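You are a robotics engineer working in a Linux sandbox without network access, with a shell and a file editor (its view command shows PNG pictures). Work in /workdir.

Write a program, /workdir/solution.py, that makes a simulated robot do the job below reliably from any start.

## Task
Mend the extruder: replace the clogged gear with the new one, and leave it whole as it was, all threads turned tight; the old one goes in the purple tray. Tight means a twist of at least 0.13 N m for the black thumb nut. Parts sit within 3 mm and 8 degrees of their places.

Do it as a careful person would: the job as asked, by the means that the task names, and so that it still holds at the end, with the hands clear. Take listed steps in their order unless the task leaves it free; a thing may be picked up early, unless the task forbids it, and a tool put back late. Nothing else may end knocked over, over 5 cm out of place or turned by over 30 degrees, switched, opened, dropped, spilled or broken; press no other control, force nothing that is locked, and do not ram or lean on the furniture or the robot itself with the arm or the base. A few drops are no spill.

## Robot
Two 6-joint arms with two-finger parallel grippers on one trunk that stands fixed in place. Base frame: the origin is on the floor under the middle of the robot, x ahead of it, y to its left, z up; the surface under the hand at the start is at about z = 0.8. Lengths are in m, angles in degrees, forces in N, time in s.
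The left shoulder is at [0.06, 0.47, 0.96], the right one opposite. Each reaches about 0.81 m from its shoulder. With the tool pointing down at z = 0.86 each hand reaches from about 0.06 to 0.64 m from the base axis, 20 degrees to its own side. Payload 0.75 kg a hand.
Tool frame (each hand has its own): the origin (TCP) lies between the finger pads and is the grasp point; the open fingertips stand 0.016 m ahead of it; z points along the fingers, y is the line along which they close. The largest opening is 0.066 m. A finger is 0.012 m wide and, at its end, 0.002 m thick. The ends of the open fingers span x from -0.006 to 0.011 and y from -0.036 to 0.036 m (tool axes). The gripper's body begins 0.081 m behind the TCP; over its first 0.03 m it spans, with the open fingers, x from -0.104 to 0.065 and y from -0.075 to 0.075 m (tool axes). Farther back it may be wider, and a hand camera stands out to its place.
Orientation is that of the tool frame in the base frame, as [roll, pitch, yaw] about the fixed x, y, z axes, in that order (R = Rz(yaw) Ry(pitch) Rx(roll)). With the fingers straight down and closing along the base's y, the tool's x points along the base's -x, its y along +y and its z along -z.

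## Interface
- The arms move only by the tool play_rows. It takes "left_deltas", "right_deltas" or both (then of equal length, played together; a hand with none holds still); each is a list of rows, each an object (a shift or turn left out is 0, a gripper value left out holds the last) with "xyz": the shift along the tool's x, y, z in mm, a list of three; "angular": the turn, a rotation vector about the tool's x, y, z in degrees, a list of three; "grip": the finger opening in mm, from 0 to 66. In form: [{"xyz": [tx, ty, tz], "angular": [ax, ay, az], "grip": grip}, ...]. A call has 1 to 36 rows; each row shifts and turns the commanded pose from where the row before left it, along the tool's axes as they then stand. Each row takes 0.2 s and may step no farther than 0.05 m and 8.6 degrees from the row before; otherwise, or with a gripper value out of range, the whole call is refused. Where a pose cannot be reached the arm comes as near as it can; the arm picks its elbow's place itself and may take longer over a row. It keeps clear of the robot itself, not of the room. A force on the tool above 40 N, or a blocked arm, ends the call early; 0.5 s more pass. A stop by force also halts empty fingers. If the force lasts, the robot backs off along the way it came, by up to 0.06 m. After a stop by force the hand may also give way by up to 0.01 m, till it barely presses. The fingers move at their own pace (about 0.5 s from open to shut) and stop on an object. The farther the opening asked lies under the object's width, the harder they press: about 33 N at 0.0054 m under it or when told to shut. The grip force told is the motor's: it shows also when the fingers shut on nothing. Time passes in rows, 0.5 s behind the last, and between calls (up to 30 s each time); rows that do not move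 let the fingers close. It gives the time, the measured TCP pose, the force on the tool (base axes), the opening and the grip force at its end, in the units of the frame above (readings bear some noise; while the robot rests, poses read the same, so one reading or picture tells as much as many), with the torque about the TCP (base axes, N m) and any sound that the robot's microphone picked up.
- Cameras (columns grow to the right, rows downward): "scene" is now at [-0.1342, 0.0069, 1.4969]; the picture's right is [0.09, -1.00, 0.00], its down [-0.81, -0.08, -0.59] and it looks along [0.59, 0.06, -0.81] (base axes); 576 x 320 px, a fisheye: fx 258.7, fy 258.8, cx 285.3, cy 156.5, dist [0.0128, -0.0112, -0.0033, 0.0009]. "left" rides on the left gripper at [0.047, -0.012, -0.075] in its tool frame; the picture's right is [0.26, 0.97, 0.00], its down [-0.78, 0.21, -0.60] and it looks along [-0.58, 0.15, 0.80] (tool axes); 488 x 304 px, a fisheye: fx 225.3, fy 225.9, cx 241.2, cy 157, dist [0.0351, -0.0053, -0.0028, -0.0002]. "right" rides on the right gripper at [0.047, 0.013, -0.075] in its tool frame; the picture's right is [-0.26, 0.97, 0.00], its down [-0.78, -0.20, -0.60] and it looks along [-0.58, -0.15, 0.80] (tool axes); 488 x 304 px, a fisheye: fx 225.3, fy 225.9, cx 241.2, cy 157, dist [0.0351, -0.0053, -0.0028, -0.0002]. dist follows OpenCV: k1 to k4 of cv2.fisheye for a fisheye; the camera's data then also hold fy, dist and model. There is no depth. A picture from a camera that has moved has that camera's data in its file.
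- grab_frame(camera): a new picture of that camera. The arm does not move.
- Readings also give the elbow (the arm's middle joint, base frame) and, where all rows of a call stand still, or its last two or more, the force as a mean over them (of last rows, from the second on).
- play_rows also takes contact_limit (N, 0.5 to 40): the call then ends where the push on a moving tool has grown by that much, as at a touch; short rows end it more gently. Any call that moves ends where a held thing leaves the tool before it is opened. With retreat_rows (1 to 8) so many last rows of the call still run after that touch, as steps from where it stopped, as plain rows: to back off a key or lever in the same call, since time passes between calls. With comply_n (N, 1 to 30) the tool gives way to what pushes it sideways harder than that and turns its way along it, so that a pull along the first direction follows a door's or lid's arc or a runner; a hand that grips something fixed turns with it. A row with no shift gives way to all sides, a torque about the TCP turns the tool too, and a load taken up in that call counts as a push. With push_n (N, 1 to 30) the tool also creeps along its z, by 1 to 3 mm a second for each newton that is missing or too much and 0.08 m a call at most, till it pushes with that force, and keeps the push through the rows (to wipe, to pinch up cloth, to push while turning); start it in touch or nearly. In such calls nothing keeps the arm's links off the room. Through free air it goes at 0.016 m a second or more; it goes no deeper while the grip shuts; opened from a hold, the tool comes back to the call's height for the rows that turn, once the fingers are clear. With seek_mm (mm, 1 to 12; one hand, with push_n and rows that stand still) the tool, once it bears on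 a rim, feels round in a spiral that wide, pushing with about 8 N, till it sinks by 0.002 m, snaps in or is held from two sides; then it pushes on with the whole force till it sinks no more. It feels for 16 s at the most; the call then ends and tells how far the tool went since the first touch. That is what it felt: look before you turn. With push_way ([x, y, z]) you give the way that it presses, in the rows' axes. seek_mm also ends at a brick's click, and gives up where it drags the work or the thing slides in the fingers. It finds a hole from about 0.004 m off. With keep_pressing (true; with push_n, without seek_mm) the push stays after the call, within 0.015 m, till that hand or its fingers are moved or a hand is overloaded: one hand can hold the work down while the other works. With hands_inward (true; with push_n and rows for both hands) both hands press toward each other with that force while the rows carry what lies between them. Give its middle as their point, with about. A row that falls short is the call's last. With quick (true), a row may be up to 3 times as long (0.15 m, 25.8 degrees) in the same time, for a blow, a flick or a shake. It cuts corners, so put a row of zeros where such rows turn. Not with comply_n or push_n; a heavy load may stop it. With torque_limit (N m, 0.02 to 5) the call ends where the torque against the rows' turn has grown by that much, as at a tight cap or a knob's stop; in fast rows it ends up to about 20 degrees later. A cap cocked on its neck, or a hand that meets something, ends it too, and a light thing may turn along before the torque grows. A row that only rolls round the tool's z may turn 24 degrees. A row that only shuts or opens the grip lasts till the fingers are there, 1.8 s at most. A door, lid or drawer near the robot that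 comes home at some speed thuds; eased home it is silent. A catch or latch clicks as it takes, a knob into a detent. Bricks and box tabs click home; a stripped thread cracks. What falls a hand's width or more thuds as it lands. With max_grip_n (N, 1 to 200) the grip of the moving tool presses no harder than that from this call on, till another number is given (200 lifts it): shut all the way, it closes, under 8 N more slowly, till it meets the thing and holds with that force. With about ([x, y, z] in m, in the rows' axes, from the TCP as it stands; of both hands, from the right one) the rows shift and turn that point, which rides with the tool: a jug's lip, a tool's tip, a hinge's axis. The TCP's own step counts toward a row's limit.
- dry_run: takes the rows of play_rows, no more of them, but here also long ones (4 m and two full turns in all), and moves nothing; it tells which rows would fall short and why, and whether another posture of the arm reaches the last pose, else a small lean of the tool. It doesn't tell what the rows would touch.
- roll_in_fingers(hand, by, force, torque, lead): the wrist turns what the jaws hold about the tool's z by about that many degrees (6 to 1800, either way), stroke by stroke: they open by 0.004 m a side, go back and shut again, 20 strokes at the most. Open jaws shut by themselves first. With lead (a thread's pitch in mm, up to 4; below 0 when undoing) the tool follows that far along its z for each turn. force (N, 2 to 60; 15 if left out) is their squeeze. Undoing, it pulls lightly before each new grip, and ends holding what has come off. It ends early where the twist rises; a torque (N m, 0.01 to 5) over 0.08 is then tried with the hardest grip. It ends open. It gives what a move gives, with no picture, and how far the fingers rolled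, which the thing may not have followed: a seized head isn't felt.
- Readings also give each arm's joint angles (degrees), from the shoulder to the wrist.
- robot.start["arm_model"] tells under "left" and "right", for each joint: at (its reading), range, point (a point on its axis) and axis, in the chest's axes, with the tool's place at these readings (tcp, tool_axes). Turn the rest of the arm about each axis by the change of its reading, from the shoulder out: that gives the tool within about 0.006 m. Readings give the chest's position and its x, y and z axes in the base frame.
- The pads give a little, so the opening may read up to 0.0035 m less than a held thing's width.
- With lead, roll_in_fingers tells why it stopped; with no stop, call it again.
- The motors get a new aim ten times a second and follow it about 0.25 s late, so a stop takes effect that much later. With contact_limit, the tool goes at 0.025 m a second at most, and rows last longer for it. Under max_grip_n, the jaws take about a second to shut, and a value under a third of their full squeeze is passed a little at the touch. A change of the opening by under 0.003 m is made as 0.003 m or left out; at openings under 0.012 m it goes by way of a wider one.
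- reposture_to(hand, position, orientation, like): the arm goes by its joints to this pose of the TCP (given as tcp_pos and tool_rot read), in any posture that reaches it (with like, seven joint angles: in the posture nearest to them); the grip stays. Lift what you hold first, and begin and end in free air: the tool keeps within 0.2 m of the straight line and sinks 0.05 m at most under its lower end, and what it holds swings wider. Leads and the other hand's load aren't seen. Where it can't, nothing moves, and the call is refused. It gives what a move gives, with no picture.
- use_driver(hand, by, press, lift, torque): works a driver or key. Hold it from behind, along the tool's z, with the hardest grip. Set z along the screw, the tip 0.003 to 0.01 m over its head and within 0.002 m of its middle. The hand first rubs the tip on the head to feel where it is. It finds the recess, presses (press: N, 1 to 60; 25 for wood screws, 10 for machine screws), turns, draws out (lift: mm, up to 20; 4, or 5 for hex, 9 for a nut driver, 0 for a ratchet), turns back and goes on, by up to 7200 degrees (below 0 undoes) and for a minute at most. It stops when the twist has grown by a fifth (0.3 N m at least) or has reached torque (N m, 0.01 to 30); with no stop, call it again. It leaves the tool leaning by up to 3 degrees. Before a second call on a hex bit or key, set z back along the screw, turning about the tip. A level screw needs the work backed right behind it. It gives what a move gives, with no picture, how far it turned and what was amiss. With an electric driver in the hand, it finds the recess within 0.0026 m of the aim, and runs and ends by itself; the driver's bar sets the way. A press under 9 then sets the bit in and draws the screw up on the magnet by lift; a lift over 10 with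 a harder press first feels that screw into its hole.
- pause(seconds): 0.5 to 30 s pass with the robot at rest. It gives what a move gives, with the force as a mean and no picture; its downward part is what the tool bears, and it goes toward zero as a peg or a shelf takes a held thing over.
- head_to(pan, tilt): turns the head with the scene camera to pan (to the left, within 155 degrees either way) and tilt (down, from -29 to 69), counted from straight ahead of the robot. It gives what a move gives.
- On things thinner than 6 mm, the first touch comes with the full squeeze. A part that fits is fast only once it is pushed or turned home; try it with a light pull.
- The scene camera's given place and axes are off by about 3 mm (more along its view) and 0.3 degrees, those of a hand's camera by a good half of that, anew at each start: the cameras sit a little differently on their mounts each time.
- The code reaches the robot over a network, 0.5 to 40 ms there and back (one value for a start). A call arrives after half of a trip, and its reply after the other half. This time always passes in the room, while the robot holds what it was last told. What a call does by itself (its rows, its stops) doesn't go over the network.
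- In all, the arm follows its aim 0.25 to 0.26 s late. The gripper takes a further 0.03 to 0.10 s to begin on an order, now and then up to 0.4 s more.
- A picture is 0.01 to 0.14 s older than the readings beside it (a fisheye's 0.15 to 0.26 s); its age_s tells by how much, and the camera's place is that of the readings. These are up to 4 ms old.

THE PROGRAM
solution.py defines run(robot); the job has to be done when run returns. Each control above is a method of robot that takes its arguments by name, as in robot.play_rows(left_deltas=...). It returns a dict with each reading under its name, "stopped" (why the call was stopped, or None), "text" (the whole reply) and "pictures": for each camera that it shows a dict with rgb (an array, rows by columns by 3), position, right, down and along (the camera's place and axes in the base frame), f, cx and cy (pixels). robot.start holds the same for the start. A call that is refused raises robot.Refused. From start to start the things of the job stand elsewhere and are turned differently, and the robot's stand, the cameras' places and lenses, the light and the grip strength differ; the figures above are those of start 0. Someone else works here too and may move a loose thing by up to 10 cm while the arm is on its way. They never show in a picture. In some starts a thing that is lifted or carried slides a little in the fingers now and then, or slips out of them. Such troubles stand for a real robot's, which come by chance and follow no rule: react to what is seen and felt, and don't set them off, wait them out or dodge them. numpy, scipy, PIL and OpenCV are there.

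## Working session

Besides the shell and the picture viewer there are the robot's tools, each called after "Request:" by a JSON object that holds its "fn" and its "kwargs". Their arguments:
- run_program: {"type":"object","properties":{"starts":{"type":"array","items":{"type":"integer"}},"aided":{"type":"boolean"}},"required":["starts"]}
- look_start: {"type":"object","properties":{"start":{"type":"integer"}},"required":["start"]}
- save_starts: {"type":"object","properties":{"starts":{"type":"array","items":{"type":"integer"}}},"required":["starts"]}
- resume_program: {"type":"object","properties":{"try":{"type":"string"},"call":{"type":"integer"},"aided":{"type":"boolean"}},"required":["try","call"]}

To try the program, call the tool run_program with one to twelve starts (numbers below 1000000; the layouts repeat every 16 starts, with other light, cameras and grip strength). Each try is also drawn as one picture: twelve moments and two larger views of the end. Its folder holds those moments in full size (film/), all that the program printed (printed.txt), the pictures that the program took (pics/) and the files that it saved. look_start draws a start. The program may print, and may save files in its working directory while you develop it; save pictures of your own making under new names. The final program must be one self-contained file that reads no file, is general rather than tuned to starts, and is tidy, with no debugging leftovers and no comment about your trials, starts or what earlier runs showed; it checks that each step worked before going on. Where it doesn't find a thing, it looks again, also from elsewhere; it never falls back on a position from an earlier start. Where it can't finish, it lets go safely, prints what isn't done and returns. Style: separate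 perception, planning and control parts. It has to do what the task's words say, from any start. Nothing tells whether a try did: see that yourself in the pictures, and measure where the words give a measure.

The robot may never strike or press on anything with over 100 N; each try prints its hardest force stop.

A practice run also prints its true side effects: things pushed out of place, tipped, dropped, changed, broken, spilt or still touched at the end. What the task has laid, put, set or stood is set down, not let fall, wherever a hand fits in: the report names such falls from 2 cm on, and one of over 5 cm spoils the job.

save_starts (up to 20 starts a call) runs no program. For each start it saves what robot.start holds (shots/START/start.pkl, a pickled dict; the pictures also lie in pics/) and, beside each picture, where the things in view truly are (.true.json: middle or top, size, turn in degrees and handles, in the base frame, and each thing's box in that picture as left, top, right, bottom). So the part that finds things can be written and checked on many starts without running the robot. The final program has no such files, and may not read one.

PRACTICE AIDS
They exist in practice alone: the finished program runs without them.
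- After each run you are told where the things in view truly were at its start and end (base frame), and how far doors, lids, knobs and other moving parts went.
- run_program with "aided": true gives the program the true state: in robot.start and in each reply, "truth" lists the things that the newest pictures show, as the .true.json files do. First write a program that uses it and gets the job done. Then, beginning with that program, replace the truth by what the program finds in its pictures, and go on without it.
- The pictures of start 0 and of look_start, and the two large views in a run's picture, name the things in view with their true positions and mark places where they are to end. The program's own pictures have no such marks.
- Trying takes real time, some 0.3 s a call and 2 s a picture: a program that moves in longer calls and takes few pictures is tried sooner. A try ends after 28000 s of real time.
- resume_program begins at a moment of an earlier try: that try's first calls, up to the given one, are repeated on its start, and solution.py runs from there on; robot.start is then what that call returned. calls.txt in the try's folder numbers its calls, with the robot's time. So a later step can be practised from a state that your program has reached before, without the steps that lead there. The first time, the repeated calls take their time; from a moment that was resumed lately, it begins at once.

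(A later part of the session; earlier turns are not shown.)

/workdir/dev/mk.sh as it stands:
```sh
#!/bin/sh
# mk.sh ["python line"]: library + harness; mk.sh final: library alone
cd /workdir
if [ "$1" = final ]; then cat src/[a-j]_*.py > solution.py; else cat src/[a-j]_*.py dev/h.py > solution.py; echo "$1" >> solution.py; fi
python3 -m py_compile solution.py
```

```bash
cd /workdir; cat src/i_hand.py
```

```text
# ---------------------------------------------------------------- control: what a hand can do

STROKE, SHORT_STROKE = 300., 55.
TIGHT_TWIST, LEAST_TWIST = .21, .16           # N m, beyond the wrist's own friction
NUDGES = [(0, 0), (0, 0)] + [1.2 * heading(angle) for angle in (0, 180, 90, 270)]


class Hand:
    """One arm at work on the bench, guided by its camera."""

    def __init__(self, arm, bench):
        self.arm, self.bench, self.shoulder = arm, bench, arm.shoulder
        self.part = None                      # what it carries
        self.gripped = self.grasp = None      # that part's pose in the tool's frame, as taken and as last seen
        self.way_in = []                      # the joint angles on the way to the lever

    # moving

    def rise(self):
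        arm = self.arm
        tool = self.carrying([arm.pose])[0] if self.part else raised(self.shoulder, arm.pose)
        if tool[2, 3] > arm.pose[2, 3] + 4:
            arm.move(tool, step=15, still=0)

    def carrying(self, tools):
        load = apply(self.grasp, np.vstack([solid.corners for solid in self.part.solids]))
        return low_way(self.shoulder, self.bench, tools, np.vstack([hand_points(self.arm.opening), load]))

    def travel(self, pose, still=3):
        """Goes to a pose: straight if it is near, else over all things, and with a load no higher than need be."""
        arm, way = self.arm, []
        roll = arm.angles_for(pose)[5] - arm.angles[5]
        if norm((pose - arm.pose)[:2, 3]) > 35 or abs(roll) > 40:
            self.rise()
            if abs(roll) > 40:
                arm.roll(roll, still=0)
            way = [raised(self.shoulder, pose)]
            if self.part:
                way = self.carrying([arm.pose] + [arm.chain.forward(angles)[0] for angles in arm.path_through([pose], 20)])
        arm.move(*way, pose, step=25, still=still)

    def park(self):
        self.rise()
        side = np.sign(self.shoulder[1])
        self.travel(shift(310, 400 * side, 1080) @ hand(-16 * side), still=0)

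    # looking

    def look(self):
        """A new picture; how the carried part sits in the fingers is measured in it."""
        picture, tool = self.arm.picture(), self.arm.pose
        if self.part:
            pose, share = track(picture, self.part.solids, tool @ self.gripped, (.6, .6, 2, .5, .5, 1),
                                self.bench.bodies(), radius=15)
            if share > LEAST_SHARE:
                self.grasp = inverse(tool) @ pose
                slide = (pose - tool @ self.gripped)[2, 3]
                if abs(slide) > 2.5:
                    self.gripped = inverse(tool) @ shift(z=slide) @ tool @ self.gripped
            picture.riders.append((self.part.solids, tool @ self.grasp))
        return picture

    def calibrate(self, told, doubt):
        """Looks at the extruder from several postures and learns how far the joints' readings are off.

        Another camera has told where the extruder is, with this doubt; it may have been moved since.
        """
        extruder, pictures = self.bench.extruder, []
        for pose in views_of(self.shoulder, extruder.pose):
            self.travel(pose)
            pictures.append(self.arm.picture())
        outlines, seen = self.bench.outlines_of_extruder(pictures)
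        if len(outlines) < len(pictures) - 2:
            raise Missing(extruder)
        if norm((seen - told)[:2, 3]) > 35:
            told, doubt = seen, 50
        told = standing(told[:2, 3], yaw_of(seen))
        extruder.pose = self.arm.calibrate_joints(outlines, told, (doubt, doubt, 20))

    def find(self, thing):
        """Looks for a thing from above: round its last place, from several sides, then all over the table."""
        bench = self.bench
        last = (bench.extruder if thing.pose is None else thing).pose[:2, 3]
        sweep = sorted(grid((260, 440), (-300, -150, 0, 150, 300)).reshape(-1, 2), key=lambda spot: norm(spot - last))
        views = [(last, roll) for roll in (0, 110, -110)] + [(spot, 0) for spot in sweep]
        for spot, roll in views:
            if norm(spot - self.shoulder[:2]) < 860:
                self.travel(overview(self.shoulder, spot, roll))
                picture = self.look()
                if thing.pose is not None and bench.sees(picture, thing, ROUGH_DOUBT):
                    return
                if bench.search(picture, thing, spot, 135):
                    return
        raise Trouble('the %s is nowhere to be found' % thing.name)

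    # taking and setting down

    def close_in(self, part, grasp, backs, opening):
        """Brings the open fingers round a part, loose or on its pin, with a look at each distance."""
        arm, bench = self.arm, self.bench
        seen = part if part.level is None else bench.extruder

        def goal():
            return bench.place_of(part) @ inverse(grasp)

        arm.open(opening)
        for back in backs:
            self.travel(leaned(self.shoulder, goal() @ shift(z=-back)))
            bench.see(self.look(), seen, ROUGH_DOUBT)
        for _ in range(4):
            arm.land(goal())
            bench.see(self.look(), seen)
            if (abs((inverse(goal()) @ arm.pose)[:3, 3]) < (1.1, 2, 1.5)).all():
                return

    def grip(self, part):
        """Shuts the fingers on a part and counts it as carried."""
        grasp = inverse(self.arm.pose) @ self.bench.place_of(part)
        grasp[1, 3] = 0
        self.arm.shut_on(part.width)
        self.part, self.gripped, self.grasp = part, grasp, grasp
        part.pose = part.level = None

    def let_go(self, opening):
        self.arm.press(0, still=0)
        self.arm.open(opening)
        self.part = None

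    def pick_up(self, part, wish=0.):
        """Takes a loose part off the table."""
        grasp = best_grasp(self.shoulder, self.bench, part, part.opening + 8, wish)
        if grasp is None:
            raise Trouble('the %s is out of reach' % part.name)
        self.close_in(part, grasp, (100, 35), part.opening + 8)
        self.grip(part)
        self.rise()

    def draw_off(self, part):
        """Draws the gripped part up off its pin; says whether it came off."""
        arm, extruder = self.arm, self.bench.extruder
        level, low = part.level, arm.pose
        self.grip(part)
        arm.move(shift(z=part.entry - level + 7) @ low, step=4, still=3)
        self.bench.see(self.look(), extruder, (6, 6, 5, 1.5, 1.5, 5))
        if (inverse(extruder.pose) @ arm.pose @ self.grasp)[2, 3] > part.entry + 2.5:
            return True
        arm.move(low, step=4)
        self.let_go(part.opening)
        part.level = level
        return False

    def take_off(self, part):
        """Takes the cover or a gear off the extruder."""
        self.close_in(part, part.grasp(side_on_pin(self.shoulder, self.bench, part)), (55,), part.opening)
        if not self.draw_off(part):
            raise Trouble('the %s does not come off' % part.name)

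    def set_down(self, tool, doubt):
        """Sets the carried part down where the tool has this pose, and draws back."""
        arm, part = self.arm, self.part
        self.travel(leaned(self.shoulder, shift(z=doubt + 15) @ tool), still=0)
        arm.touch_down(tool, doubt)
        place = part.rested(arm.pose @ self.grasp)
        self.let_go(part.opening)
        part.pose = place
        arm.move(arm.pose @ shift(z=-35), step=10, still=3)

    def put_aside(self, near, shoulders=None):
        """Stands the carried part on a free spot of the table."""
        bench, part = self.bench, self.part
        spot = free_spot(bench, shoulders or [self.shoulder], near, part.width * .7)
        turned = bearing(spot - self.shoulder[:2]) - outward(self.shoulder, self.arm.pose)
        foot = standing(spot, yaw_of(part.foot(self.arm.pose @ self.grasp)) + turned)
        self.set_down(foot @ part.rest.pose @ inverse(self.grasp), 4)
        bench.see(self.look(), part, ROUGH_DOUBT)

    def put_in_tray(self):
        bench, part = self.bench, self.part
        corners = apply(self.grasp, np.vstack([solid.corners for solid in part.solids]))

        def over_floor(height):
            spot = spot_in_tray(self.shoulder, bench.tray.pose)
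            tool = shift(*spot) @ hand(bearing(spot - self.shoulder))
            for _ in range(3):
                points = apply(tool, corners)
                tool = leaned(self.shoulder, shift(*spot + (0, 0, height) - (*points.mean(0)[:2], points[:, 2].min())) @ tool)
            return tool

        self.travel(over_floor(36))
        bench.see(self.look(), bench.tray, ROUGH_DOUBT)
        self.set_down(shift(z=-10) @ over_floor(10), 6)

    # fitting

    def offer(self, part, side):
        """Brings the carried part just over its pin. Gives the tool's pose for a level, and the part's place."""
        arm, bench, extruder = self.arm, self.bench, self.bench.extruder
        yaw = 0 if part.period else side - yaw_of(inverse(self.grasp) @ hand(0))

        def at(level):
            return extruder.pose @ shift(*part.pin, level) @ spin(yaw) @ inverse(self.grasp)

        def place(doubt=CLOSE_DOUBT):
            bench.see(self.look(), extruder, doubt)
            return (inverse(extruder.pose @ shift(*part.pin)) @ arm.pose @ self.grasp)[:3, 3]

        self.travel(at(STUD_TOP + 17))
        place(ROUGH_DOUBT)
        for _ in range(4):
            arm.land(at(part.entry + 4))
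            if norm(place()[:2]) < 1.1:
                break
        return at, place

    def put_on(self, part):
        """Puts the carried cover or gear on its pin and pushes it home."""
        arm, bench = self.arm, self.bench
        at, place = self.offer(part, side_on_pin(self.shoulder, bench, part))
        for nudge in NUDGES:
            arm.land(shift(*nudge) @ at(part.entry - 5.5), rise=14.5, free=False)
            if place()[2] < part.entry - 3:
                break
            arm.move(shift(z=9) @ arm.pose, still=0)
        else:
            raise Trouble('the %s does not go on' % part.name)
        for beyond in (3, 6):
            arm.move(at(part.seat - beyond), step=4, still=3)
            if place()[2] < part.seat + 2.5:
                self.let_go(part.opening)
                part.level = part.seat
                arm.move(arm.pose @ shift(z=-30), step=10, still=3)
                picture = self.look()
                bench.see(picture, bench.extruder)
                bench.level_on_pin(picture, part, part.seat)
                return
        raise Trouble('the %s does not go home' % part.name)

    # the nuts

    def side_for(self, roll):
        """The tool's yaw against the extruder when the wrist has this roll."""
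        pose = self.bench.extruder.pose
        return outward(self.shoulder, pose) + roll - yaw_of(pose)

    def start_nut(self, nut):
        """Sets the carried nut on its stud and gives it a first turn."""
        arm = self.arm
        at, place = self.offer(nut, self.side_for(STROKE / 2))
        arm.land(at(nut.entry - 2), rise=11, free=False)
        arm.press(7)
        arm.roll(-45, still=3)
        found = place()
        if norm(found[:2]) > 2.5 or abs(found[2] - nut.entry) > 3.5:
            raise Trouble('the %s missed its stud' % nut.name)
        self.let_go(nut.opening)
        nut.level = nut.entry - PITCH * 45 / 360

    def come_to_nut(self, nut, grasp):
        """Brings the open hand over a nut on its stud, or rolls it there if it is round the nut already."""
        arm, bench = self.arm, self.bench
        goal = bench.place_of(nut) @ inverse(grasp)
        arm.open(nut.opening)
        if norm((goal - arm.pose)[:3, 3]) < 6:
            arm.roll(arm.angles_for(goal)[5] - arm.angles[5], still=3)
        else:
            self.travel(leaned(self.shoulder, goal @ shift(z=-32)))
        bench.see(self.look(), bench.extruder, ROUGH_DOUBT)

    def follow_extruder(self, nut, expected, least, most):
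        """Sees where the extruder has got to, which may have turned about the nut by an angle in this range."""
        turns = np.linspace(least, most, int((most - least) / 8) + 2)
        self.bench.extruder.pose = expected
        self.bench.see(self.look(), self.bench.extruder, guesses=[about(expected, nut.pin, angle) for angle in turns])

    def stroke(self, nut, angle, force):
        """Turns a nut once, and the open hand back. Gives how far the extruder turned along with the nut."""
        arm, extruder = self.arm, self.bench.extruder
        before = extruder.rested()
        arm.land(self.bench.place_of(nut) @ inverse(nut.grasp(self.side_for(-np.sign(angle) * STROKE / 2))), rise=6, still=0)
        arm.shut_on(nut.width)
        strayed = before[:2, 3] - extruder.station
        arm.press(force, aside=-unit(strayed) * min(.3 * norm(strayed), 4))
        arm.roll(angle, still=0)
        self.let_go(nut.opening)
        arm.roll(-angle, still=3)
        level, nut.level = nut.level, np.clip(nut.level + PITCH * angle / 360, nut.seat, nut.entry)
        self.follow_extruder(nut, before, min(angle, -8), max(angle, 8))
        along = angle / 2 + wrap(yaw_of(extruder.pose) - yaw_of(before) - angle / 2)
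        nut.level = np.clip(level + PITCH * (angle - along) / 360, nut.seat, nut.entry)
        return along

    def unscrew(self, nut):
        """Unscrews a nut and ends holding it."""
        self.come_to_nut(nut, nut.grasp(self.side_for(-STROKE / 2)))
        for force in (14, 20, 26):
            if nut.level > nut.seat + .2 or self.stroke(nut, SHORT_STROKE, force) < SHORT_STROKE / 3:
                break
        else:
            raise Trouble('the %s does not come loose' % nut.name)
        for _ in range(12):
            if nut.level >= nut.entry:
                self.close_in(nut, nut.grasp(self.side_for(-STROKE / 2)), (), nut.opening)
                self.arm.shut_on(nut.width)
                self.arm.press(4)
                self.arm.roll(STROKE / 2)
                self.arm.press(0)
                if self.draw_off(nut):
                    return
                self.come_to_nut(nut, nut.grasp(self.side_for(-STROKE / 2)))
            self.stroke(nut, STROKE, 7)
        raise Trouble('the %s does not come off' % nut.name)

    def screw_down(self, nut):
        """Turns a nut that is on its stud until it has had its turns and takes the extruder along."""
        self.come_to_nut(nut, nut.grasp(self.side_for(STROKE / 2)))
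        for _ in range(24):
            left = (nut.level - nut.seat) / PITCH * 360
            angle = np.clip(left - 80, SHORT_STROKE, STROKE)
            if -self.stroke(nut, -angle, 9) > (14 if left < 140 else .5 * angle):
                nut.level = nut.seat
                return
        raise Trouble('the %s does not screw down' % nut.name)

    def drag(self, nut, way=np.zeros(2), angle=0.):
        """Slides the extruder on the table by a nut that is screwed down, or turns it about that nut."""
        arm, bench, extruder = self.arm, self.bench, self.bench.extruder
        if norm(way) < 10 and abs(angle) < 7:
            return
        side, place = self.side_for(-np.clip(angle, -240, 240) / 2), bench.place_of(nut)
        spot = place[:2, 3] + way
        lean = least_lean(self.shoulder, nut, [place, shift(*way + 6 * unit(way)) @ place], side)
        if lean is None:
            raise Trouble('the extruder is out of reach')
        self.close_in(nut, nut.grasp(side, lean), (32,), nut.opening)
        arm.shut_on(nut.width)
        arm.press(0)
        for _ in range(5):
            before, resting = arm.pose, extruder.rested()
            roll = np.clip(.9 * angle, -MOST_ROLL - arm.angles[5], MOST_ROLL - arm.angles[5])
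            moved = shift(*way + min(norm(way) / 2, 3) * unit(way)) @ about(resting, nut.pin, roll)
            arm.move(moved @ inverse(resting) @ before, step=6, still=3)
            self.follow_extruder(nut, extruder.rested(arm.pose @ inverse(before) @ resting), min(-roll, 0) - 40, max(-roll, 0) + 40)
            way = spot - bench.place_of(nut)[:2, 3]
            if abs(angle) >= 7:
                angle -= roll / 2 + wrap(yaw_of(extruder.pose) - yaw_of(resting) - roll / 2)
            if norm(way) < 7 and (abs(angle) < 7 or abs(arm.angles[5]) > MOST_ROLL - 10):
                break
        self.let_go(nut.opening)
        if norm(way) > 15:
            raise Trouble('the extruder does not follow the hand')
        self.drag(nut, angle=angle * (abs(angle) > 12))

    def hold_lever(self):
        """Comes in from the side and grips the extruder's lever."""
        arm, extruder = self.arm, self.bench.extruder
        above, beside = poses_before_lever(self.shoulder, extruder.pose)
        arm.open(34)
        self.travel(above, still=0)
        self.way_in = arm.unbend(beside)
        trim = np.zeros(3)
        for index in range(len(LEVER_WAY)):
            goal = lever_poses(extruder.rested())[index]
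            path = arm.path_through([shift(*trim) @ goal], 7)
            arm.follow(path, still=3)
            self.way_in += path
            trim = np.clip(trim + .7 * (goal - arm.pose)[:3, 3], -6, 6)
            pose, share = track(arm.picture(), extruder.shape(flank=True), extruder.rested(), (4, 4, 4, 1, 1, 2))
            if share < LEAST_SHARE:
                raise Trouble('the lever is not in view')
            extruder.pose = pose
        arm.shut_on(6)
        arm.press(0)

    def leave_lever(self):
        self.let_go(34)
        self.arm.follow(self.way_in[::-1], still=0)
        self.way_in = []

    def tighten(self, nut):
        """Turns a nut tight while the extruder is held, with the camera's side of the hand towards the holder."""
        arm = self.arm
        roll = np.clip(roll_for(self.shoulder, self.bench.extruder.pose @ hand(90)) + 40, 80 - MOST_ROLL, MOST_ROLL - 5)
        grasp = shift(.8) @ nut.grasp(self.side_for(roll))
        for _ in range(6):
            self.close_in(nut, grasp, (28,), nut.opening)
            arm.roll(-6, still=5)
            friction, twists = arm.twist, [0., 0., 0.]
            arm.shut_on(nut.width)
            arm.press(5)
            for _ in range(11):
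                arm.roll(-7, still=5)
                twists.append(abs(arm.twist - friction))
                slipping = twists[-1] > LEAST_TWIST and twists[-1] < twists[-3] + .02
                if twists[-1] > TIGHT_TWIST or slipping:
                    break
            self.let_go(nut.opening)
            if max(twists) > LEAST_TWIST:
                return
        raise Trouble('the %s does not get tight' % nut.name)
```

```bash
cd /workdir; cat src/j_job.py
```

```text
# ---------------------------------------------------------------- control: the job

class Job:
    """The steps of the repair. Each goes on from the state that it finds, so it can be tried again."""

    def __init__(self, robot):
        self.robot, self.bench = robot, Bench()
        self.worker, self.helper = (Hand(Arm(robot, side), self.bench) for side in ('left', 'right'))
        self.home = None

    def steps(self):
        bench = self.bench
        return [('find the things', self.survey),
                ('bring the extruder within reach', self.bring_near),
                *[('take the %s off' % part.name, self.remove, part) for part in (*bench.nuts, bench.cover)],
                ('put the old gear in the tray', self.discard),
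                *[('fit the %s' % part.name, self.refit, part) for part in (bench.new_gear, bench.cover)],
                *[('screw the %s on' % nut.name, self.screw_on, nut) for nut in bench.nuts],
                ('tighten the nuts', self.tighten),
                ('put the extruder back', self.put_back)]

    def survey(self):
        bench = self.bench
        self.helper.park()
        self.worker.park()
        for pan in (3, 25, -20):
            self.robot.head_to(pan=pan, tilt=52)
            self.robot.pause(seconds=.5)
            if bench.survey(Picture(self.robot.grab_frame(camera='scene')['pictures']['scene'])):
                break
        else:
            raise Trouble('the extruder or the tray is not in view')
        for each in (self.worker, self.helper):
            each.arm.calibrate_camera()
        told = bench.extruder.pose
        self.worker.find(bench.extruder)
        self.worker.calibrate(told, 4)
        self.home = bench.extruder.pose
        if bench.new_gear.pose is None:
            self.worker.find(bench.new_gear)

    def bring_near(self):
        bench, worker = self.bench, self.worker
        if distance(worker.shoulder, bench.extruder.pose) > EASY_REACH + 5:
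            worker.drag(nearer_nut(worker.shoulder, bench), working_place(worker.shoulder, bench))
        bench.extruder.station = bench.extruder.pose[:2, 3]

    def take(self, part, wish=0.):
        """Gets a part into the worker's hand, from wherever it is."""
        worker = self.worker
        if worker.part is part:
            return
        if part.level is None:
            worker.pick_up(part, wish)
        elif part in self.bench.nuts:
            worker.unscrew(part)
        else:
            worker.take_off(part)

    def remove(self, part):
        if part.pose is None:
            self.take(part)
            self.worker.put_aside(self.bench.extruder.pose[:2, 3])

    def discard(self):
        self.take(self.bench.old_gear)
        self.worker.put_in_tray()

    def take_upright(self, part, wish):
        """Takes a part; if that needs a lean, it is first stood down nearer by."""
        worker = self.worker
        self.take(part, wish)
        if angle_between(worker.grasp[:3, 2], (0, 0, -1)) > 8:
            worker.put_aside(worker.arm.pose[:2, 3])
            self.take(part, wish)

    def refit(self, part):
        if part.level is None:
            side = side_on_pin(self.worker.shoulder, self.bench, part)
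            self.take_upright(part, roll_for(self.worker.shoulder, self.bench.extruder.pose @ hand(side)))
            self.worker.put_on(part)

    def screw_on(self, nut):
        if nut.level is None:
            self.take_upright(nut, STROKE / 2)
            self.worker.start_nut(nut)
        self.worker.screw_down(nut)

    def tighten(self):
        bench, worker, helper = self.bench, self.worker, self.helper
        nut = nearer_nut(worker.shoulder, bench)
        way, yaw = holding_place(worker.shoulder, helper.shoulder, bench, nut)
        worker.drag(nut, way)
        worker.drag(nut, angle=clockwise(yaw - yaw_of(bench.extruder.pose)))
        worker.park()
        helper.calibrate(bench.extruder.pose, 2)
        helper.hold_lever()
        for nut in bench.nuts:
            worker.tighten(nut)
        worker.rise()
        helper.leave_lever()
        helper.park()

    def put_back(self):
        bench, worker = self.bench, self.worker
        nut = nearer_nut(worker.shoulder, bench)
        for _ in range(3):
            worker.drag(nut, angle=wrap(yaw_of(self.home) - yaw_of(bench.extruder.pose)))
            worker.drag(nut, apply(self.home, (*nut.pin, 0))[:2] - bench.place_of(nut)[:2, 3])
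            if abs(wrap(yaw_of(self.home) - yaw_of(bench.extruder.pose))) < 15:
                return
        raise Trouble('the extruder does not stay as it was turned')

    def recover(self, trouble):
        """Gets the hands into a safe state and finds out where things are."""
        worker = self.worker
        part = worker.part
        if part and worker.arm.has_lost_load():
            part.pose = part.rested(worker.arm.pose @ worker.grasp)
            worker.part, trouble = None, Missing(part)
        if not worker.part:
            worker.arm.load = 0.
            worker.let_go(max(worker.arm.opening, 35))
        worker.rise()
        if self.helper.way_in:
            self.helper.leave_lever()
            self.helper.park()
        if isinstance(trouble, Missing):
            worker.find(trouble.thing)

    def attempt(self, step, *arguments):
        trouble = None
        for _ in range(4):
            try:
                if trouble:
                    self.recover(trouble)
                return step(*arguments)
            except (Trouble, self.robot.Refused) as new:
                print('Trouble: %s' % new)
                trouble = new
        raise Trouble(trouble)

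    def withdraw(self):
        """Sets down what is still carried and takes both hands away."""
        for each in (self.worker, self.helper):
            try:
                if each.part and not each.arm.has_lost_load():
                    each.put_aside(each.arm.pose[:2, 3])
                if each.way_in:
                    each.leave_lever()
                each.arm.open(max(each.arm.opening, 35))
                each.park()
            except (Trouble, self.robot.Refused) as trouble:
                print('Trouble: %s' % trouble)

    def run(self):
        steps = self.steps()
        try:
            while steps:
                self.attempt(*steps[0][1:])
                steps.pop(0)
        except Trouble:
            print('Not done: %s.' % ', '.join(step[0] for step in steps))
        self.withdraw()


def run(robot):
    Job(robot).run()
```

```bash
cd /workdir; sh dev/mk.sh "STOP_AFTER=2"; ls runs | tail -12; cat dev/lib.py; cat dev/show.py
```

```text
025_start20
025_start21
025_start22
025_start23
026_start0
026_start7
027_start1
027_start11
027_start3
027_start5
027_start7
027_start9
import sys,pickle,glob,time
sys.path.insert(0,'/workdir/dev')
for f in sorted(glob.glob('/workdir/src/[a-j]_*.py')): exec(open(f).read())
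from plot import grid as tile,plot
np.set_printoptions(suppress=True,precision=2,linewidth=180)
def tool(r,h): return frame(Rotation.from_euler('xyz',r[h+'_tool_rot'],degrees=True).as_matrix(),1000*np.array(r[h+'_tcp_pos']))
def mm(T): T=T.copy();T[:3,3]*=1000;return T
def overlay(pic,items,crop=(150,0,330,170),sc=2.8,tag='',gamma=.7):
    x0,y0,x1,y1=crop
    M=np.array([[sc,0,-sc*x0],[0,sc,-sc*y0]],float)
    im=cv2.warpAffine((255*(pic.rgb[:,:,::-1]/255)**gamma).astype(np.uint8),M,(int((x1-x0)*sc),int((y1-y0)*sc)),flags=cv2.INTER_CUBIC)
    for px,c in zip(items,[(0,255,0),(255,100,0),(0,255,255),(255,0,255)]):
        for p in px@M[:,:2].T+M[:,2]: cv2.circle(im,tuple(np.round(p*16).astype(int)),14,c,-1,cv2.LINE_AA,4)
    cv2.putText(im,tag,(3,14),0,.5,(0,255,255));return im
def save(ims,n): cv2.imwrite('/workdir/dev/a.png',tile(ims,n))
def logged(l):
    p=Picture(dict(rgb=l["rgb"],f=l['f'][0],fy=l['f'][1],cx=l['c'][0],cy=l['c'][1],dist=l['lens']),l['pose'],[(finger_solids(l['opening']),l['tool'])]);p.tool=l["tool"];p.readings=l.get("readings");return p
def load(run): return pickle.load(open(glob.glob('/workdir/runs/%s*/log.pkl'%run)[0],'rb'))
import sys
exec(open('/workdir/dev/lib.py').read())
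L=load(sys.argv[1]);idx=eval('np.arange(len(L))[%s]'%sys.argv[2])
x0,y0,x1,y1,sc,n=eval(sys.argv[3]) if len(sys.argv)>3 else (140,10,340,190,1.9,4)
save([overlay(logged(L[i]),L[i]['fits'][-3:] if len(sys.argv)<5 else [],(x0,y0,x1,y1),sc,'%d %s'%(i,L[i]['tag'])) for i in idx],n)
```

Request:
{"fn": "run_program", "kwargs": {"starts": [5,9,11], "aided": true}}

```text
start 5: the program ran to its end; ended at 71 s after 45 calls; force stops 0; side effects: none; picture: runs/028_start5/film.png
truly, at the start (base frame, m): extruder motor middle [0.428, -0.025, 0.839], turned -88.0 degrees; new gear middle [0.281, 0.102, 0.81], turned -8.0 degrees; extruder cover middle [0.437, -0.025, 0.869], turned -88.0 degrees; black thumb nut middle [0.421, -0.01, 0.88], turned -88.0 degrees; black thumb nut middle [0.453, -0.04, 0.88], turned -88.0 degrees; worn tray top [0.37, -0.15, 0.804], turned -87.0 degrees; purple tray middle [0.37, -0.15, 0.811], turned -87.0 degrees; kitchen scale tare button middle [0.564, -0.235, 0.819], slid to -0.0 (shut 0.0, open 0.002); grey printed cover middle [0.525, 0.16, 0.815], turned -90.0 degrees; sanding block middle [0.54, 0.0, 0.815], turned -75.0 degrees; kitchen scale middle [0.65, -0.18, 0.809], turned -90.0 degrees; green misprint middle [0.58, 0.245, 0.817], turned -90.0 degrees; purple misprint middle [0.56, 0.3, 0.818], turned -90.0 degrees; hex key middle [0.62, 0.14, 0.802], turned -85.0 degrees
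truly, at the end (base frame, m): extruder motor middle [0.363, 0.083, 0.839], turned -88.0 degrees; new gear middle [0.281, 0.102, 0.81], turned -8.0 degrees; extruder cover middle [0.372, 0.084, 0.869], turned -88.0 degrees; black thumb nut middle [0.356, 0.098, 0.88], turned -87.0 degrees; black thumb nut middle [0.388, 0.069, 0.88], turned -88.0 degrees; clogged gear middle [0.372, 0.084, 0.854], turned -87.0 degrees; worn tray top [0.37, -0.15, 0.804], turned -87.0 degrees; purple tray middle [0.37, -0.15, 0.811], turned -87.0 degrees; blue pla filament spool middle [0.605, -0.44, 0.831], turned -70.0 degrees; purple misprint middle [0.56, 0.3, 0.818], turned -90.0 degrees; kitchen scale tare button middle [0.564, -0.235, 0.819], slid to -0.0 (shut 0.0, open 0.002); scrap mill crank middle [0.68, 0.463, 0.935], turned to 0.0 degrees (shut 0.0, open 360.0); green misprint middle [0.58, 0.245, 0.817], turned -90.0 degrees; grey printed cover middle [0.525, 0.16, 0.815], turned -90.0 degrees; scrap mill drawer middle [0.669, 0.49, 0.841], slid to 0.0 (shut 0.0, open 0.085)
truly, parts that move: kitchen scale tare button slides from 0 (shut) to 2 (open) mm: -0 at the start, -0 to -0 on the way, -0 at the end; scrap mill crank turns from 0 (shut) to 360 (open) degrees: 0 at the start, 0 to 0 on the way, 0 at the end; scrap mill drawer slides from 0 (shut) to 85 (open) mm: 0 at the start, 0 to 0 on the way, 0 at the end; brass insert of the orange mount slides from 0 (shut) to 10 (open) mm: 0 at the start, 0 to 0 on the way, 0 at the end; brass insert of the blue mount slides from 0 (shut) to 10 (open) mm: 0 at the start, 0 to 0 on the way, 0 at the end
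t=71 pics 13

start 9: the program ran to its end; ended at 62 s after 43 calls; force stops 0; side effects: none; picture: runs/028_start9/film.png
truly, at the start (base frame, m): extruder motor middle [0.417, 0.089, 0.839], turned -85.0 degrees; new gear middle [0.355, 0.153, 0.81], turned 153.0 degrees; extruder cover middle [0.426, 0.09, 0.869], turned -85.0 degrees; black thumb nut middle [0.409, 0.104, 0.88], turned -85.0 degrees; black thumb nut middle [0.443, 0.076, 0.88], turned -85.0 degrees; worn tray top [0.47, -0.05, 0.804], turned -87.0 degrees; grey printed cover middle [0.625, 0.26, 0.815], turned -90.0 degrees; purple tray middle [0.47, -0.05, 0.811], turned -87.0 degrees; sanding block middle [0.64, 0.1, 0.815], turned -75.0 degrees; green misprint middle [0.68, 0.345, 0.817], turned -90.0 degrees; purple misprint middle [0.66, 0.4, 0.818], turned -90.0 degrees; hex key middle [0.72, 0.24, 0.802], turned -85.0 degrees
truly, at the end (base frame, m): extruder motor middle [0.426, 0.131, 0.839], turned -85.0 degrees; new gear middle [0.355, 0.153, 0.81], turned 153.0 degrees; extruder cover middle [0.435, 0.131, 0.869], turned -85.0 degrees; black thumb nut middle [0.418, 0.145, 0.88], turned -85.0 degrees; black thumb nut middle [0.451, 0.117, 0.88], turned -85.0 degrees; worn tray top [0.47, -0.05, 0.804], turned -87.0 degrees; grey printed cover middle [0.625, 0.26, 0.815], turned -90.0 degrees; purple misprint middle [0.66, 0.4, 0.818], turned -90.0 degrees
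truly, parts that move: brass insert of the orange mount slides from 0 (shut) to 10 (open) mm: 0 at the start, 0 to 0 on the way, 0 at the end; kitchen scale tare button slides from 0 (shut) to 2 (open) mm: -0 at the start, -0 to -0 on the way, -0 at the end; brass insert of the blue mount slides from 0 (shut) to 10 (open) mm: 0 at the start, 0 to 0 on the way, 0 at the end
t=62 pics 13

start 11: the program ran to its end; ended at 54 s after 31 calls; force stops 0; side effects: none; picture: runs/028_start11/film.png
truly, at the start (base frame, m): extruder motor middle [0.363, 0.266, 0.839], turned -19.0 degrees; new gear middle [0.24, 0.204, 0.81], turned -13.0 degrees; extruder cover middle [0.366, 0.274, 0.869], turned -19.0 degrees; black thumb nut middle [0.346, 0.264, 0.88], turned -19.0 degrees; black thumb nut middle [0.385, 0.284, 0.88], turned -19.0 degrees; clogged gear middle [0.366, 0.274, 0.854], turned -19.0 degrees; worn tray top [0.37, -0.1, 0.804], turned -87.0 degrees; purple tray middle [0.37, -0.1, 0.811], turned -87.0 degrees; sanding block middle [0.54, 0.05, 0.815], turned -75.0 degrees; grey printed cover middle [0.525, 0.21, 0.815], turned -90.0 degrees; hex key middle [0.62, 0.19, 0.802], turned -85.0 degrees; kitchen scale middle [0.65, -0.13, 0.809], turned -90.0 degrees; purple misprint middle [0.56, 0.35, 0.818], turned -90.0 degrees
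truly, at the end (base frame, m): extruder motor middle [0.363, 0.266, 0.839], turned -19.0 degrees; new gear middle [0.24, 0.204, 0.81], turned -13.0 degrees; extruder cover middle [0.366, 0.274, 0.869], turned -19.0 degrees; black thumb nut middle [0.346, 0.264, 0.88], turned -19.0 degrees; black thumb nut middle [0.385, 0.284, 0.88], turned -19.0 degrees; worn tray top [0.37, -0.1, 0.804], turned -87.0 degrees; purple misprint middle [0.56, 0.35, 0.818], turned -90.0 degrees; blue pla filament spool middle [0.605, -0.39, 0.831], turned -70.0 degrees; grey printed cover middle [0.525, 0.21, 0.815], turned -90.0 degrees; green misprint middle [0.58, 0.295, 0.817], turned -90.0 degrees; purple tray middle [0.37, -0.1, 0.811], turned -87.0 degrees; scrap mill crank middle [0.68, 0.513, 0.935], turned to 0.0 degrees (shut 0.0, open 360.0); kitchen scale tare button middle [0.564, -0.185, 0.819], slid to -0.0 (shut 0.0, open 0.002); orange petg filament spool middle [0.605, -0.615, 0.831], turned -120.0 degrees
truly, parts that move: scrap mill crank turns from 0 (shut) to 360 (open) degrees: 0 at the start, 0 to 0 on the way, 0 at the end; kitchen scale tare button slides from 0 (shut) to 2 (open) mm: -0 at the start, -0 to -0 on the way, -0 at the end; brass insert of the orange mount slides from 0 (shut) to 10 (open) mm: 0 at the start, 0 to 0 on the way, 0 at the end; scrap mill drawer slides from 0 (shut) to 85 (open) mm: 0 at the start, 0 to 0 on the way, 0 at the end; brass insert of the blue mount slides from 0 (shut) to 10 (open) mm: 0 at the start, 0 to 0 on the way, 0 at the end
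t=54 pics 10
```

```bash
cd /workdir; for s in 5 9 11; do echo == $s; cut -c1-220 runs/028_start$s/trace.txt | grep -v "fit\[" | sed 's/ext.*//' | tail -32; done
```

```text
== 5
[0 0]  === STEP 0 survey
[8 10]  #0 g <306.9 400.8 1080.1 y-16.1 t0.0,1.1> j6 -1 op 66.0 F [ 1.4 -0.9  0.3] 
[8 10]   calibrate_camera  [ 47.7 -12.3 -73.7]
[9 10]  #1 g <307.1 -400.6 1082.2 y16.2 t-0.6,-1.0> j6 1 op 66.0 F [1.2 1.2 1.5] 
[9 10]   calibrate_camera  [ 46.3  12.6 -74.5]
[9 10]  > find 
[11 18]   #2 find <397.4 25.0 989.1 y-52.5 t-3.4,4.5> j6 0 op 66.0 F [-5.4  6.2 -2.1] 
[11 18]  > calibrate <436.4 -25.7 800.0 y-84.0 t0.0,0.0> 4
[13 21]   #3 g <390.0 64.5 938.5 y-51.2 t-0.2,-0.1> j6 -0 op 66.0 F [ 3.3 -4.6 -0.6] 
[16 24]   #4 g <434.8 6.9 937.4 y88.9 t-7.3,9.4> j6 140 op 66.0 F [-3.6  4.8 -0.5] 
[18 28]   #5 g <406.3 -14.2 929.6 y37.2 t-27.2,-5.2> j6 101 op 66.0 F [-2.3  6.8 -0.3] 
[21 32]   #6 g <419.3 27.1 929.9 y-51.1 t-19.4,24.0> j6 -0 op 66.0 F [ 0.2 -1.3  1.8] 
[24 37]   #7 g <462.2 33.8 923.9 y-139.0 t11.0,25.4> j6 -101 op 66.0 F [-6.2  3.9 -0.5] 
[27 42]   #8 g <435.1 7.3 938.7 y169.7 t-7.3,9.0> j6 -140 op 66.0 F [-4.8  5.3 -0.9] 
[30 45]   #9 g <434.9 7.0 935.7 y-50.6 t-7.2,9.3> j6 0 op 66.0 F [ 3.8 -4.8  0.2] 
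[30 45]    calibrate_joints (  ) <436.4 -25.7 800.0 y-81.3 t0.0,0.0> (4 4 20) = <438.8 -37.9 800.0 y-88.2 t0.0,0.0> [-0.5 -0.5  0.4  4.5 -3.  -8.2]
[30 45]  === done; n
[30 45]  === STEP 1 bring_near
[30 45]  > drag second nut [-60. 110.]
[30 45]   > close_in second nut <2.2 -0.0 20.1 y-144.5 t-11.9,0.0> (32) 35
[33 54]    #10 close_in <416.4 -18.1 924.7 y-53.5 t-7.2,9.6> j6 0 op 35.1 F [-1.4  2.   0.2] 
[35 57]     land <420.7 -20.2 894.1 y126.4 t6.9,-10.4>  miss [-0.  -0.4 -1.6] trim [0.  0.3 1.2]
[36 57]    #11 close_in <420.7 -20.6 892.5 y-53.4 t-6.6,10.2> j6 -0 op 35.1 F [-0.9  1.5  0.7] 
[37 58]    shut_on 18.50  18.7
[40 64]   #12 follow_
[42 66]   > drag second nut
[42 66]  === done; n
== 9
[0 0]  === STEP 0 survey
[7 9]  #0 g <306.7 401.6 1082.3 y-16.2 t-0.6,0.7> j6 -1 op 66.0 F [ 2.3 -0.4  0.7] 
[7 9]   calibrate_camera  [ 45.6 -12.6 -75.4]
[8 9]  #1 g <310.3 -397.9 1081.1 y16.4 t-0.4,-1.2> j6 1 op 66.0 F [2.5 0.7 2.1] 
[8 9]   calibrate_camera  [ 45.6  12.7 -74. ]
[8 9]  > find 
[10 17]   #2 find <397.4 122.7 989.1 y-45.9 t-0.4,-0.2> j6 0 op 66.0 F [-3.5  2.9 -1.3] 
[10 17]  > calibrate <427.0 89.3 800.0 y-84.0 t0.0,0.0> 4
[12 20]   #3 g <364.9 151.0 938.5 y-46.7 t-0.2,-0.2> j6 -0 op 66.0 F [ 3.5 -3.7  0.4] 
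[15 23]   #4 g <426.0 86.2 940.8 y93.8 t-0.2,0.1> j6 140 op 66.0 F [-4.5  4.3 -0.7] 
[17 27]   #5 g <389.2 72.5 928.2 y40.5 t-25.7,-8.6> j6 108 op 66.0 F [ 2.5 -4.8 -0.4] 
[20 32]   #6 g <396.9 117.0 929.7 y-47.3 t-21.4,22.0> j6 -0 op 66.0 F [-1.7  2.   0.4] 
[23 36]   #7 g <442.9 123.8 930.9 y-134.5 t9.9,25.1> j6 -109 op 66.0 F [-2.4  2.5 -0.3] 
[25 40]   #8 g <427.6 84.7 940.3 y173.5 t-0.1,-0.4> j6 -140 op 66.0 F [-4.   4.6 -0.6] 
[28 43]   #9 g <425.5 84.7 936.5 y-46.5 t0.4,-0.2> j6 -0 op 66.0 F [ 1.4 -2.1 -1.8] 
[28 43]    calibrate_joints (  ) <427.0 89.3 800.0 y-87.4 t0.0,0.0> (4 4 20) = <423.6 90.9 800.0 y-84.8 t0.0,0.0> [-0.5 -0.  -0.1  0.9  1.2  2.1]
[28 43]  === done; n
[28 43]  === STEP 1 bring_near
[28 43]  > drag second nut [10. 40.]
[28 43]   > close_in second nut <0.7 -0.0 20.3 y-141.5 t0.0,0.0> (32) 35
[31 48]    #10 close_in <406.5 104.9 924.2 y-46.5 t-0.1,-0.2> j6 0 op 35.0 F [ 4.9 -4.3  0.4] 
[33 50]     land <406.8 104.9 894.6 y133.7 t-0.1,-0.2>  miss [-0.5 -0.5 -1.6] trim [0.4 0.4 1.2]
[34 50]    #11 close_in <406.3 104.4 893.0 y-46.4 t0.1,0.2> j6 -0 op 35.0 F [-0.4 -0.1  1.5] 
[35 51]    shut_on 18.50  18.6
[38 55]   #12 follow_
[40 57]   > drag second nut
[40 57]  === done; n
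== 11
[0 0]  === STEP 0 survey
[7 10]  #0 g <309.0 400.4 1081.7 y-15.8 t-0.7,0.2> j6 -0 op 66.0 F [ 3.  -2.5  1.9] 
[7 10]   calibrate_camera  [ 44.1 -10.7 -73.9]
[8 10]  #1 g <306.8 -400.8 1079.0 y16.4 t-0.4,-1.5> j6 2 op 66.0 F [3.3 0.9 1.5] 
[8 10]   calibrate_camera  [ 47.5  12.7 -73. ]
[8 10]  > find 
[10 16]   #2 find <326.9 303.4 988.9 y-31.8 t0.0,0.1> j6 0 op 66.0 F [ 0.3  0.2 -0.1] 
[10 16]  > calibrate <366.0 279.2 800.0 y-21.0 t0.0,0.0> 4
[12 18]   #3 g <292.1 331.0 941.7 y-31.4 t-0.5,0.3> j6 -0 op 66.0 F [ 2.3 -2.5 -0.3] 
[15 22]   #4 g <369.8 282.6 939.7 y109.1 t-0.2,0.0> j6 140 op 66.0 F [-2.4  2.2 -0.8] 
[17 25]   #5 g <336.6 263.1 929.5 y56.6 t-22.4,-15.1> j6 123 op 66.0 F [-0.2 -0.5  1.7] 
[20 30]   #6 g <329.2 307.7 925.7 y-30.1 t-26.1,15.9> j6 0 op 66.0 F [0.3 0.  0.5] 
[24 36]   #7 g <372.7 323.7 929.2 y-118.2 t2.8,27.0> j6 -123 op 66.0 F [-2.5  0.5 -0.8] 
[26 40]   #8 g <370.2 284.4 939.6 y-171.1 t-0.1,0.0> j6 -140 op 66.0 F [-1.5  1.3 -0.4] 
[29 43]   #9 g <369.4 284.4 940.5 y-30.9 t0.1,-0.0> j6 0 op 66.0 F [ 3.2 -1.5 -0.6] 
[29 43]    calibrate_joints (  ) <366.0 279.2 800.0 y-24.0 t0.0,0.0> (4 4 20) = <369.2 268.7 800.0 y-19.1 t0.0,0.0> [-1.   0.2 -0.7  4.2 -0.4  2.2]
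[29 43]  === done; n
[29 43]  === STEP 1 bring_near
[29 43]  === done; n
```

```bash
cd /workdir; cat dev/t30.py; ls dev | tail -50; grep "fit\[" runs/028_start5/trace.txt | cut -c1-200 | tail -22
```

```text
from lib import *
from scipy.optimize import least_squares
def data(run):
    L=load(run);st=pickle.load(open('shots/0/start.pkl','rb'));c=Chain(st,'left');out=[]
    for i,l in enumerate(L):
        if l['side']!='left': continue
        a=c.solve_rolled(l['tool'],np.array([-40,30,60,0,90,0.]),0.)
        if a is None: continue
        a[5]=wrap(-yaw_of(inverse(c.forward(a)[0])@l['tool']))
        for n,prior,T,sh in l['poses']:
            if sh<.6: continue
            rel=inverse(l['tool'])@T
            if norm(rel[:3,3])>260: continue
            tr=l['truth']
            if n>=12 and 'extruder motor' in tr:
                t=tr['extruder motor'][0];P=shift(*np.array(t['centre'][:2])*1000,800)@spin(t['yaw'])@shift(0,8.2)
                if abs(wrap(t['yaw']-yaw_of(T)))>90: P=P@spin(180)
                out.append((i,a,rel,P,'ex'))
            elif n in(2,3) and T[2,3]<812 and l['opening']>25 and abs(l['opening']-41.2)>1.5:
                c_=[t for k in tr for t in tr[k] if ('gear' in k if n==2 else k in('black thumb nut','extruder cover')) and t['tilt']<3 and t['foot_top_z'][0]<.802 and norm(np.array(t['centre'][:2])*1000-T[:2,3])<30]
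                if c_: out.append((i,a,rel,shift(*np.array(c_[0]['centre'][:2])*1000,800),'part'))
    return c,out
def resid(x,c,D,model):
    R=[]
    for i,a,rel,P,k in D:
        if model=='joint': T=c.forward(a+x[:6])[0]
        elif model=='joint+m': T=c.forward(a+x[:6])[0]@frame(turn([x[6],x[7],0]),x[8:11])
        else:
            T=c.forward(a)[0];A=spin(a[0])[:3,:3];T=frame(turn(A@x[3:6])@T[:3,:3],T[:3,3]+A@x[:3])
        z=55 if k=='ex' else 12
        d=difference(T@rel@shift(z=z),P@shift(z=z));A=spin(-a[0])[:3,:3];d=np.r_[A@d[:3],A@d[3:]]
        if k!='ex': d[3:]=0
        R.append(d)
    return np.array(R)
if __name__=='__main__':
  for run in ['026_start0','026_start7','027_start1/','027_start11','027_start3','027_start5','027_start7','027_start9']:
    c,D=data(run.rstrip('/')+('' if not run.endswith('/') else '/../027_start1'))
    for model,n in(('joint',6),('tcp',6)):
        r=least_squares(lambda x:np.r_[(resid(x,c,D,model)*[1,1,1,1.5,1.5,1]).ravel(),.05*x],np.zeros(n),loss='soft_l1',f_scale=2)
        R=resid(r.x,c,D,model);p=np.array([d[4]=='part' for d in D])
        print(run,model,len(D),r.x.round(1),'rms ex',R[~p].std(0).round(1),'part',np.sqrt((R[p][:,:3]**2).mean(0)).round(1))
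e16.py
e17.py
e18.py
e2.py
e3.py
e4.py
e5.py
e6.py
e7.py
e8.py
e9.py
h.py
kin.py
lib.py
m_left.png
m_right.png
m_scene.png
mk.sh
plot.py
res.py
show.py
t1.py
t10.py
t11.py
t12.py
t13.py
t14.py
t15.py
t16.py
t17.py
t18.py
t19.py
t2.py
t20.py
t21.py
t22.py
t3.py
t30.py
t31.py
t4.py
t5.py
t6.py
t7.py
t8.py
t9.py
tab.py
truths.pkl
vis.py
w.py
x.py
[11 18]      fit[23] 0.72 n211 <446.5 -5.4 797.0 y-83.0 t-0.2,-0.3> moved [10.1 20.2 -3. ] in tool [-35.   20.5 196.5] tilt [-5.7 -0.4]
[30 45]      fit[23] 0.90 n231 <451.4 -2.6 792.0 y-81.5 t-0.7,-4.2> moved [ 4.8  2.8 -8. ] in tool [-90.6   5.3 146.7] tilt [-2.9 -3. ]
[30 45]      fit[23] 0.97 n210 <444.5 -14.1 793.7 y-81.1 t-0.1,-3.4> moved [ -6.8 -11.5  -6.3] in tool [ -3.    8.8 145.3] tilt [12.7 -7.2]
[30 45]      fit[23] 0.97 n272 <451.4 -20.6 805.5 y-81.3 t-3.4,-0.1> moved [ 6.8 -6.5  5.5] in tool [ 26.3  -4.8 129.4] tilt [-22.8  -9.3]
[30 45]      fit[23] 0.82 n289 <433.4 -21.9 791.3 y-83.6 t2.8,-1.4> moved [-17.9  -1.4  -8.7] in tool [ 35.1 -19.8 142.1] tilt [-33.2   1.3]
[30 45]      fit[23] 0.74 n227 <430.6 -12.0 785.9 y-83.7 t4.2,-5.4> moved [ -2.8  10.  -14.1] in tool [ 13.3 -17.1 147.1] tilt [-25.7  17.2]
[30 45]      fit[23] 0.96 n256 <444.7 -13.1 792.7 y-81.1 t-0.1,-3.7> moved [14.1 -1.1 -7.3] in tool [ -9.6  -1.2 147.4] tilt [ 9.3 11.1]
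[30 45]      fit[23] 0.92 n272 <442.3 -14.0 793.2 y-81.3 t0.5,-3.2> moved [-2.4 -0.9 -6.8] in tool [  8.7  -6.7 143.9] tilt [-14.5  -2. ]
[30 45]      fit[23] 0.78 n218 <451.1 -2.6 792.0 y98.5 t-0.6,-4.2> moved [ 4.6  2.8 -8. ] in tool [-90.5   5.1 146.6] tilt [-3.  -2.9]
[30 45]      fit[23] 0.84 n206 <444.8 -14.7 793.2 y98.9 t-0.3,-3.0> moved [ -6.3 -12.   -6.8] in tool [ -2.5   8.6 145.9] tilt [12.3 -7. ]
[30 45]      fit[23] 0.96 n235 <451.2 -20.9 805.7 y99.1 t-3.4,0.1> moved [ 6.4 -6.3  5.7] in tool [ 26.5  -5.  129.2] tilt [-23.   -9.1]
[30 45]      fit[23] 0.69 n286 <433.3 -21.7 791.4 y96.4 t2.8,-1.6> moved [-17.9  -0.7  -8.6] in tool [ 35.3 -19.7 141.9] tilt [-33.3   1.2]
[30 45]      fit[23] 0.60 n263 <430.7 -11.6 786.0 y96.1 t4.2,-5.6> moved [ -2.6  10.1 -14. ] in tool [ 13.6 -17.3 146.9] tilt [-25.8  17.3]
[30 45]      fit[23] 0.83 n273 <444.7 -13.2 792.9 y99.1 t-0.1,-3.5> moved [14.  -1.6 -7.1] in tool [ -9.6  -1.  147.2] tilt [ 9.3 10.9]
[30 45]      fit[23] 0.82 n265 <442.4 -14.2 793.1 y98.7 t0.6,-3.1> moved [-2.3 -1.  -6.9] in tool [  8.5  -6.7 144. ] tilt [-14.4  -1.9]
[33 54]       fit[23] 0.92 n280 <437.5 -38.3 801.1 y-88.6 t0.2,0.8> moved [-1.2 -0.4  1.1] in tool [ -2.3   5.  126.8] tilt [-11.5   0.6]
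[36 57]       fit[23] 0.87 n280 <437.6 -37.6 800.6 y-88.6 t0.3,0.8> moved [0.1 0.7 0.6] in tool [-3.8  4.7 94.8] tilt [-11.6  -0. ]
[40 64]      fit[23] 0.91 n218 <374.0 73.2 799.7 y-88.2 t0.2,0.6> moved [-0.8  0.3 -0.3] in tool [-4.1  4.3 94.8] tilt [-11.6  -0.5]
```

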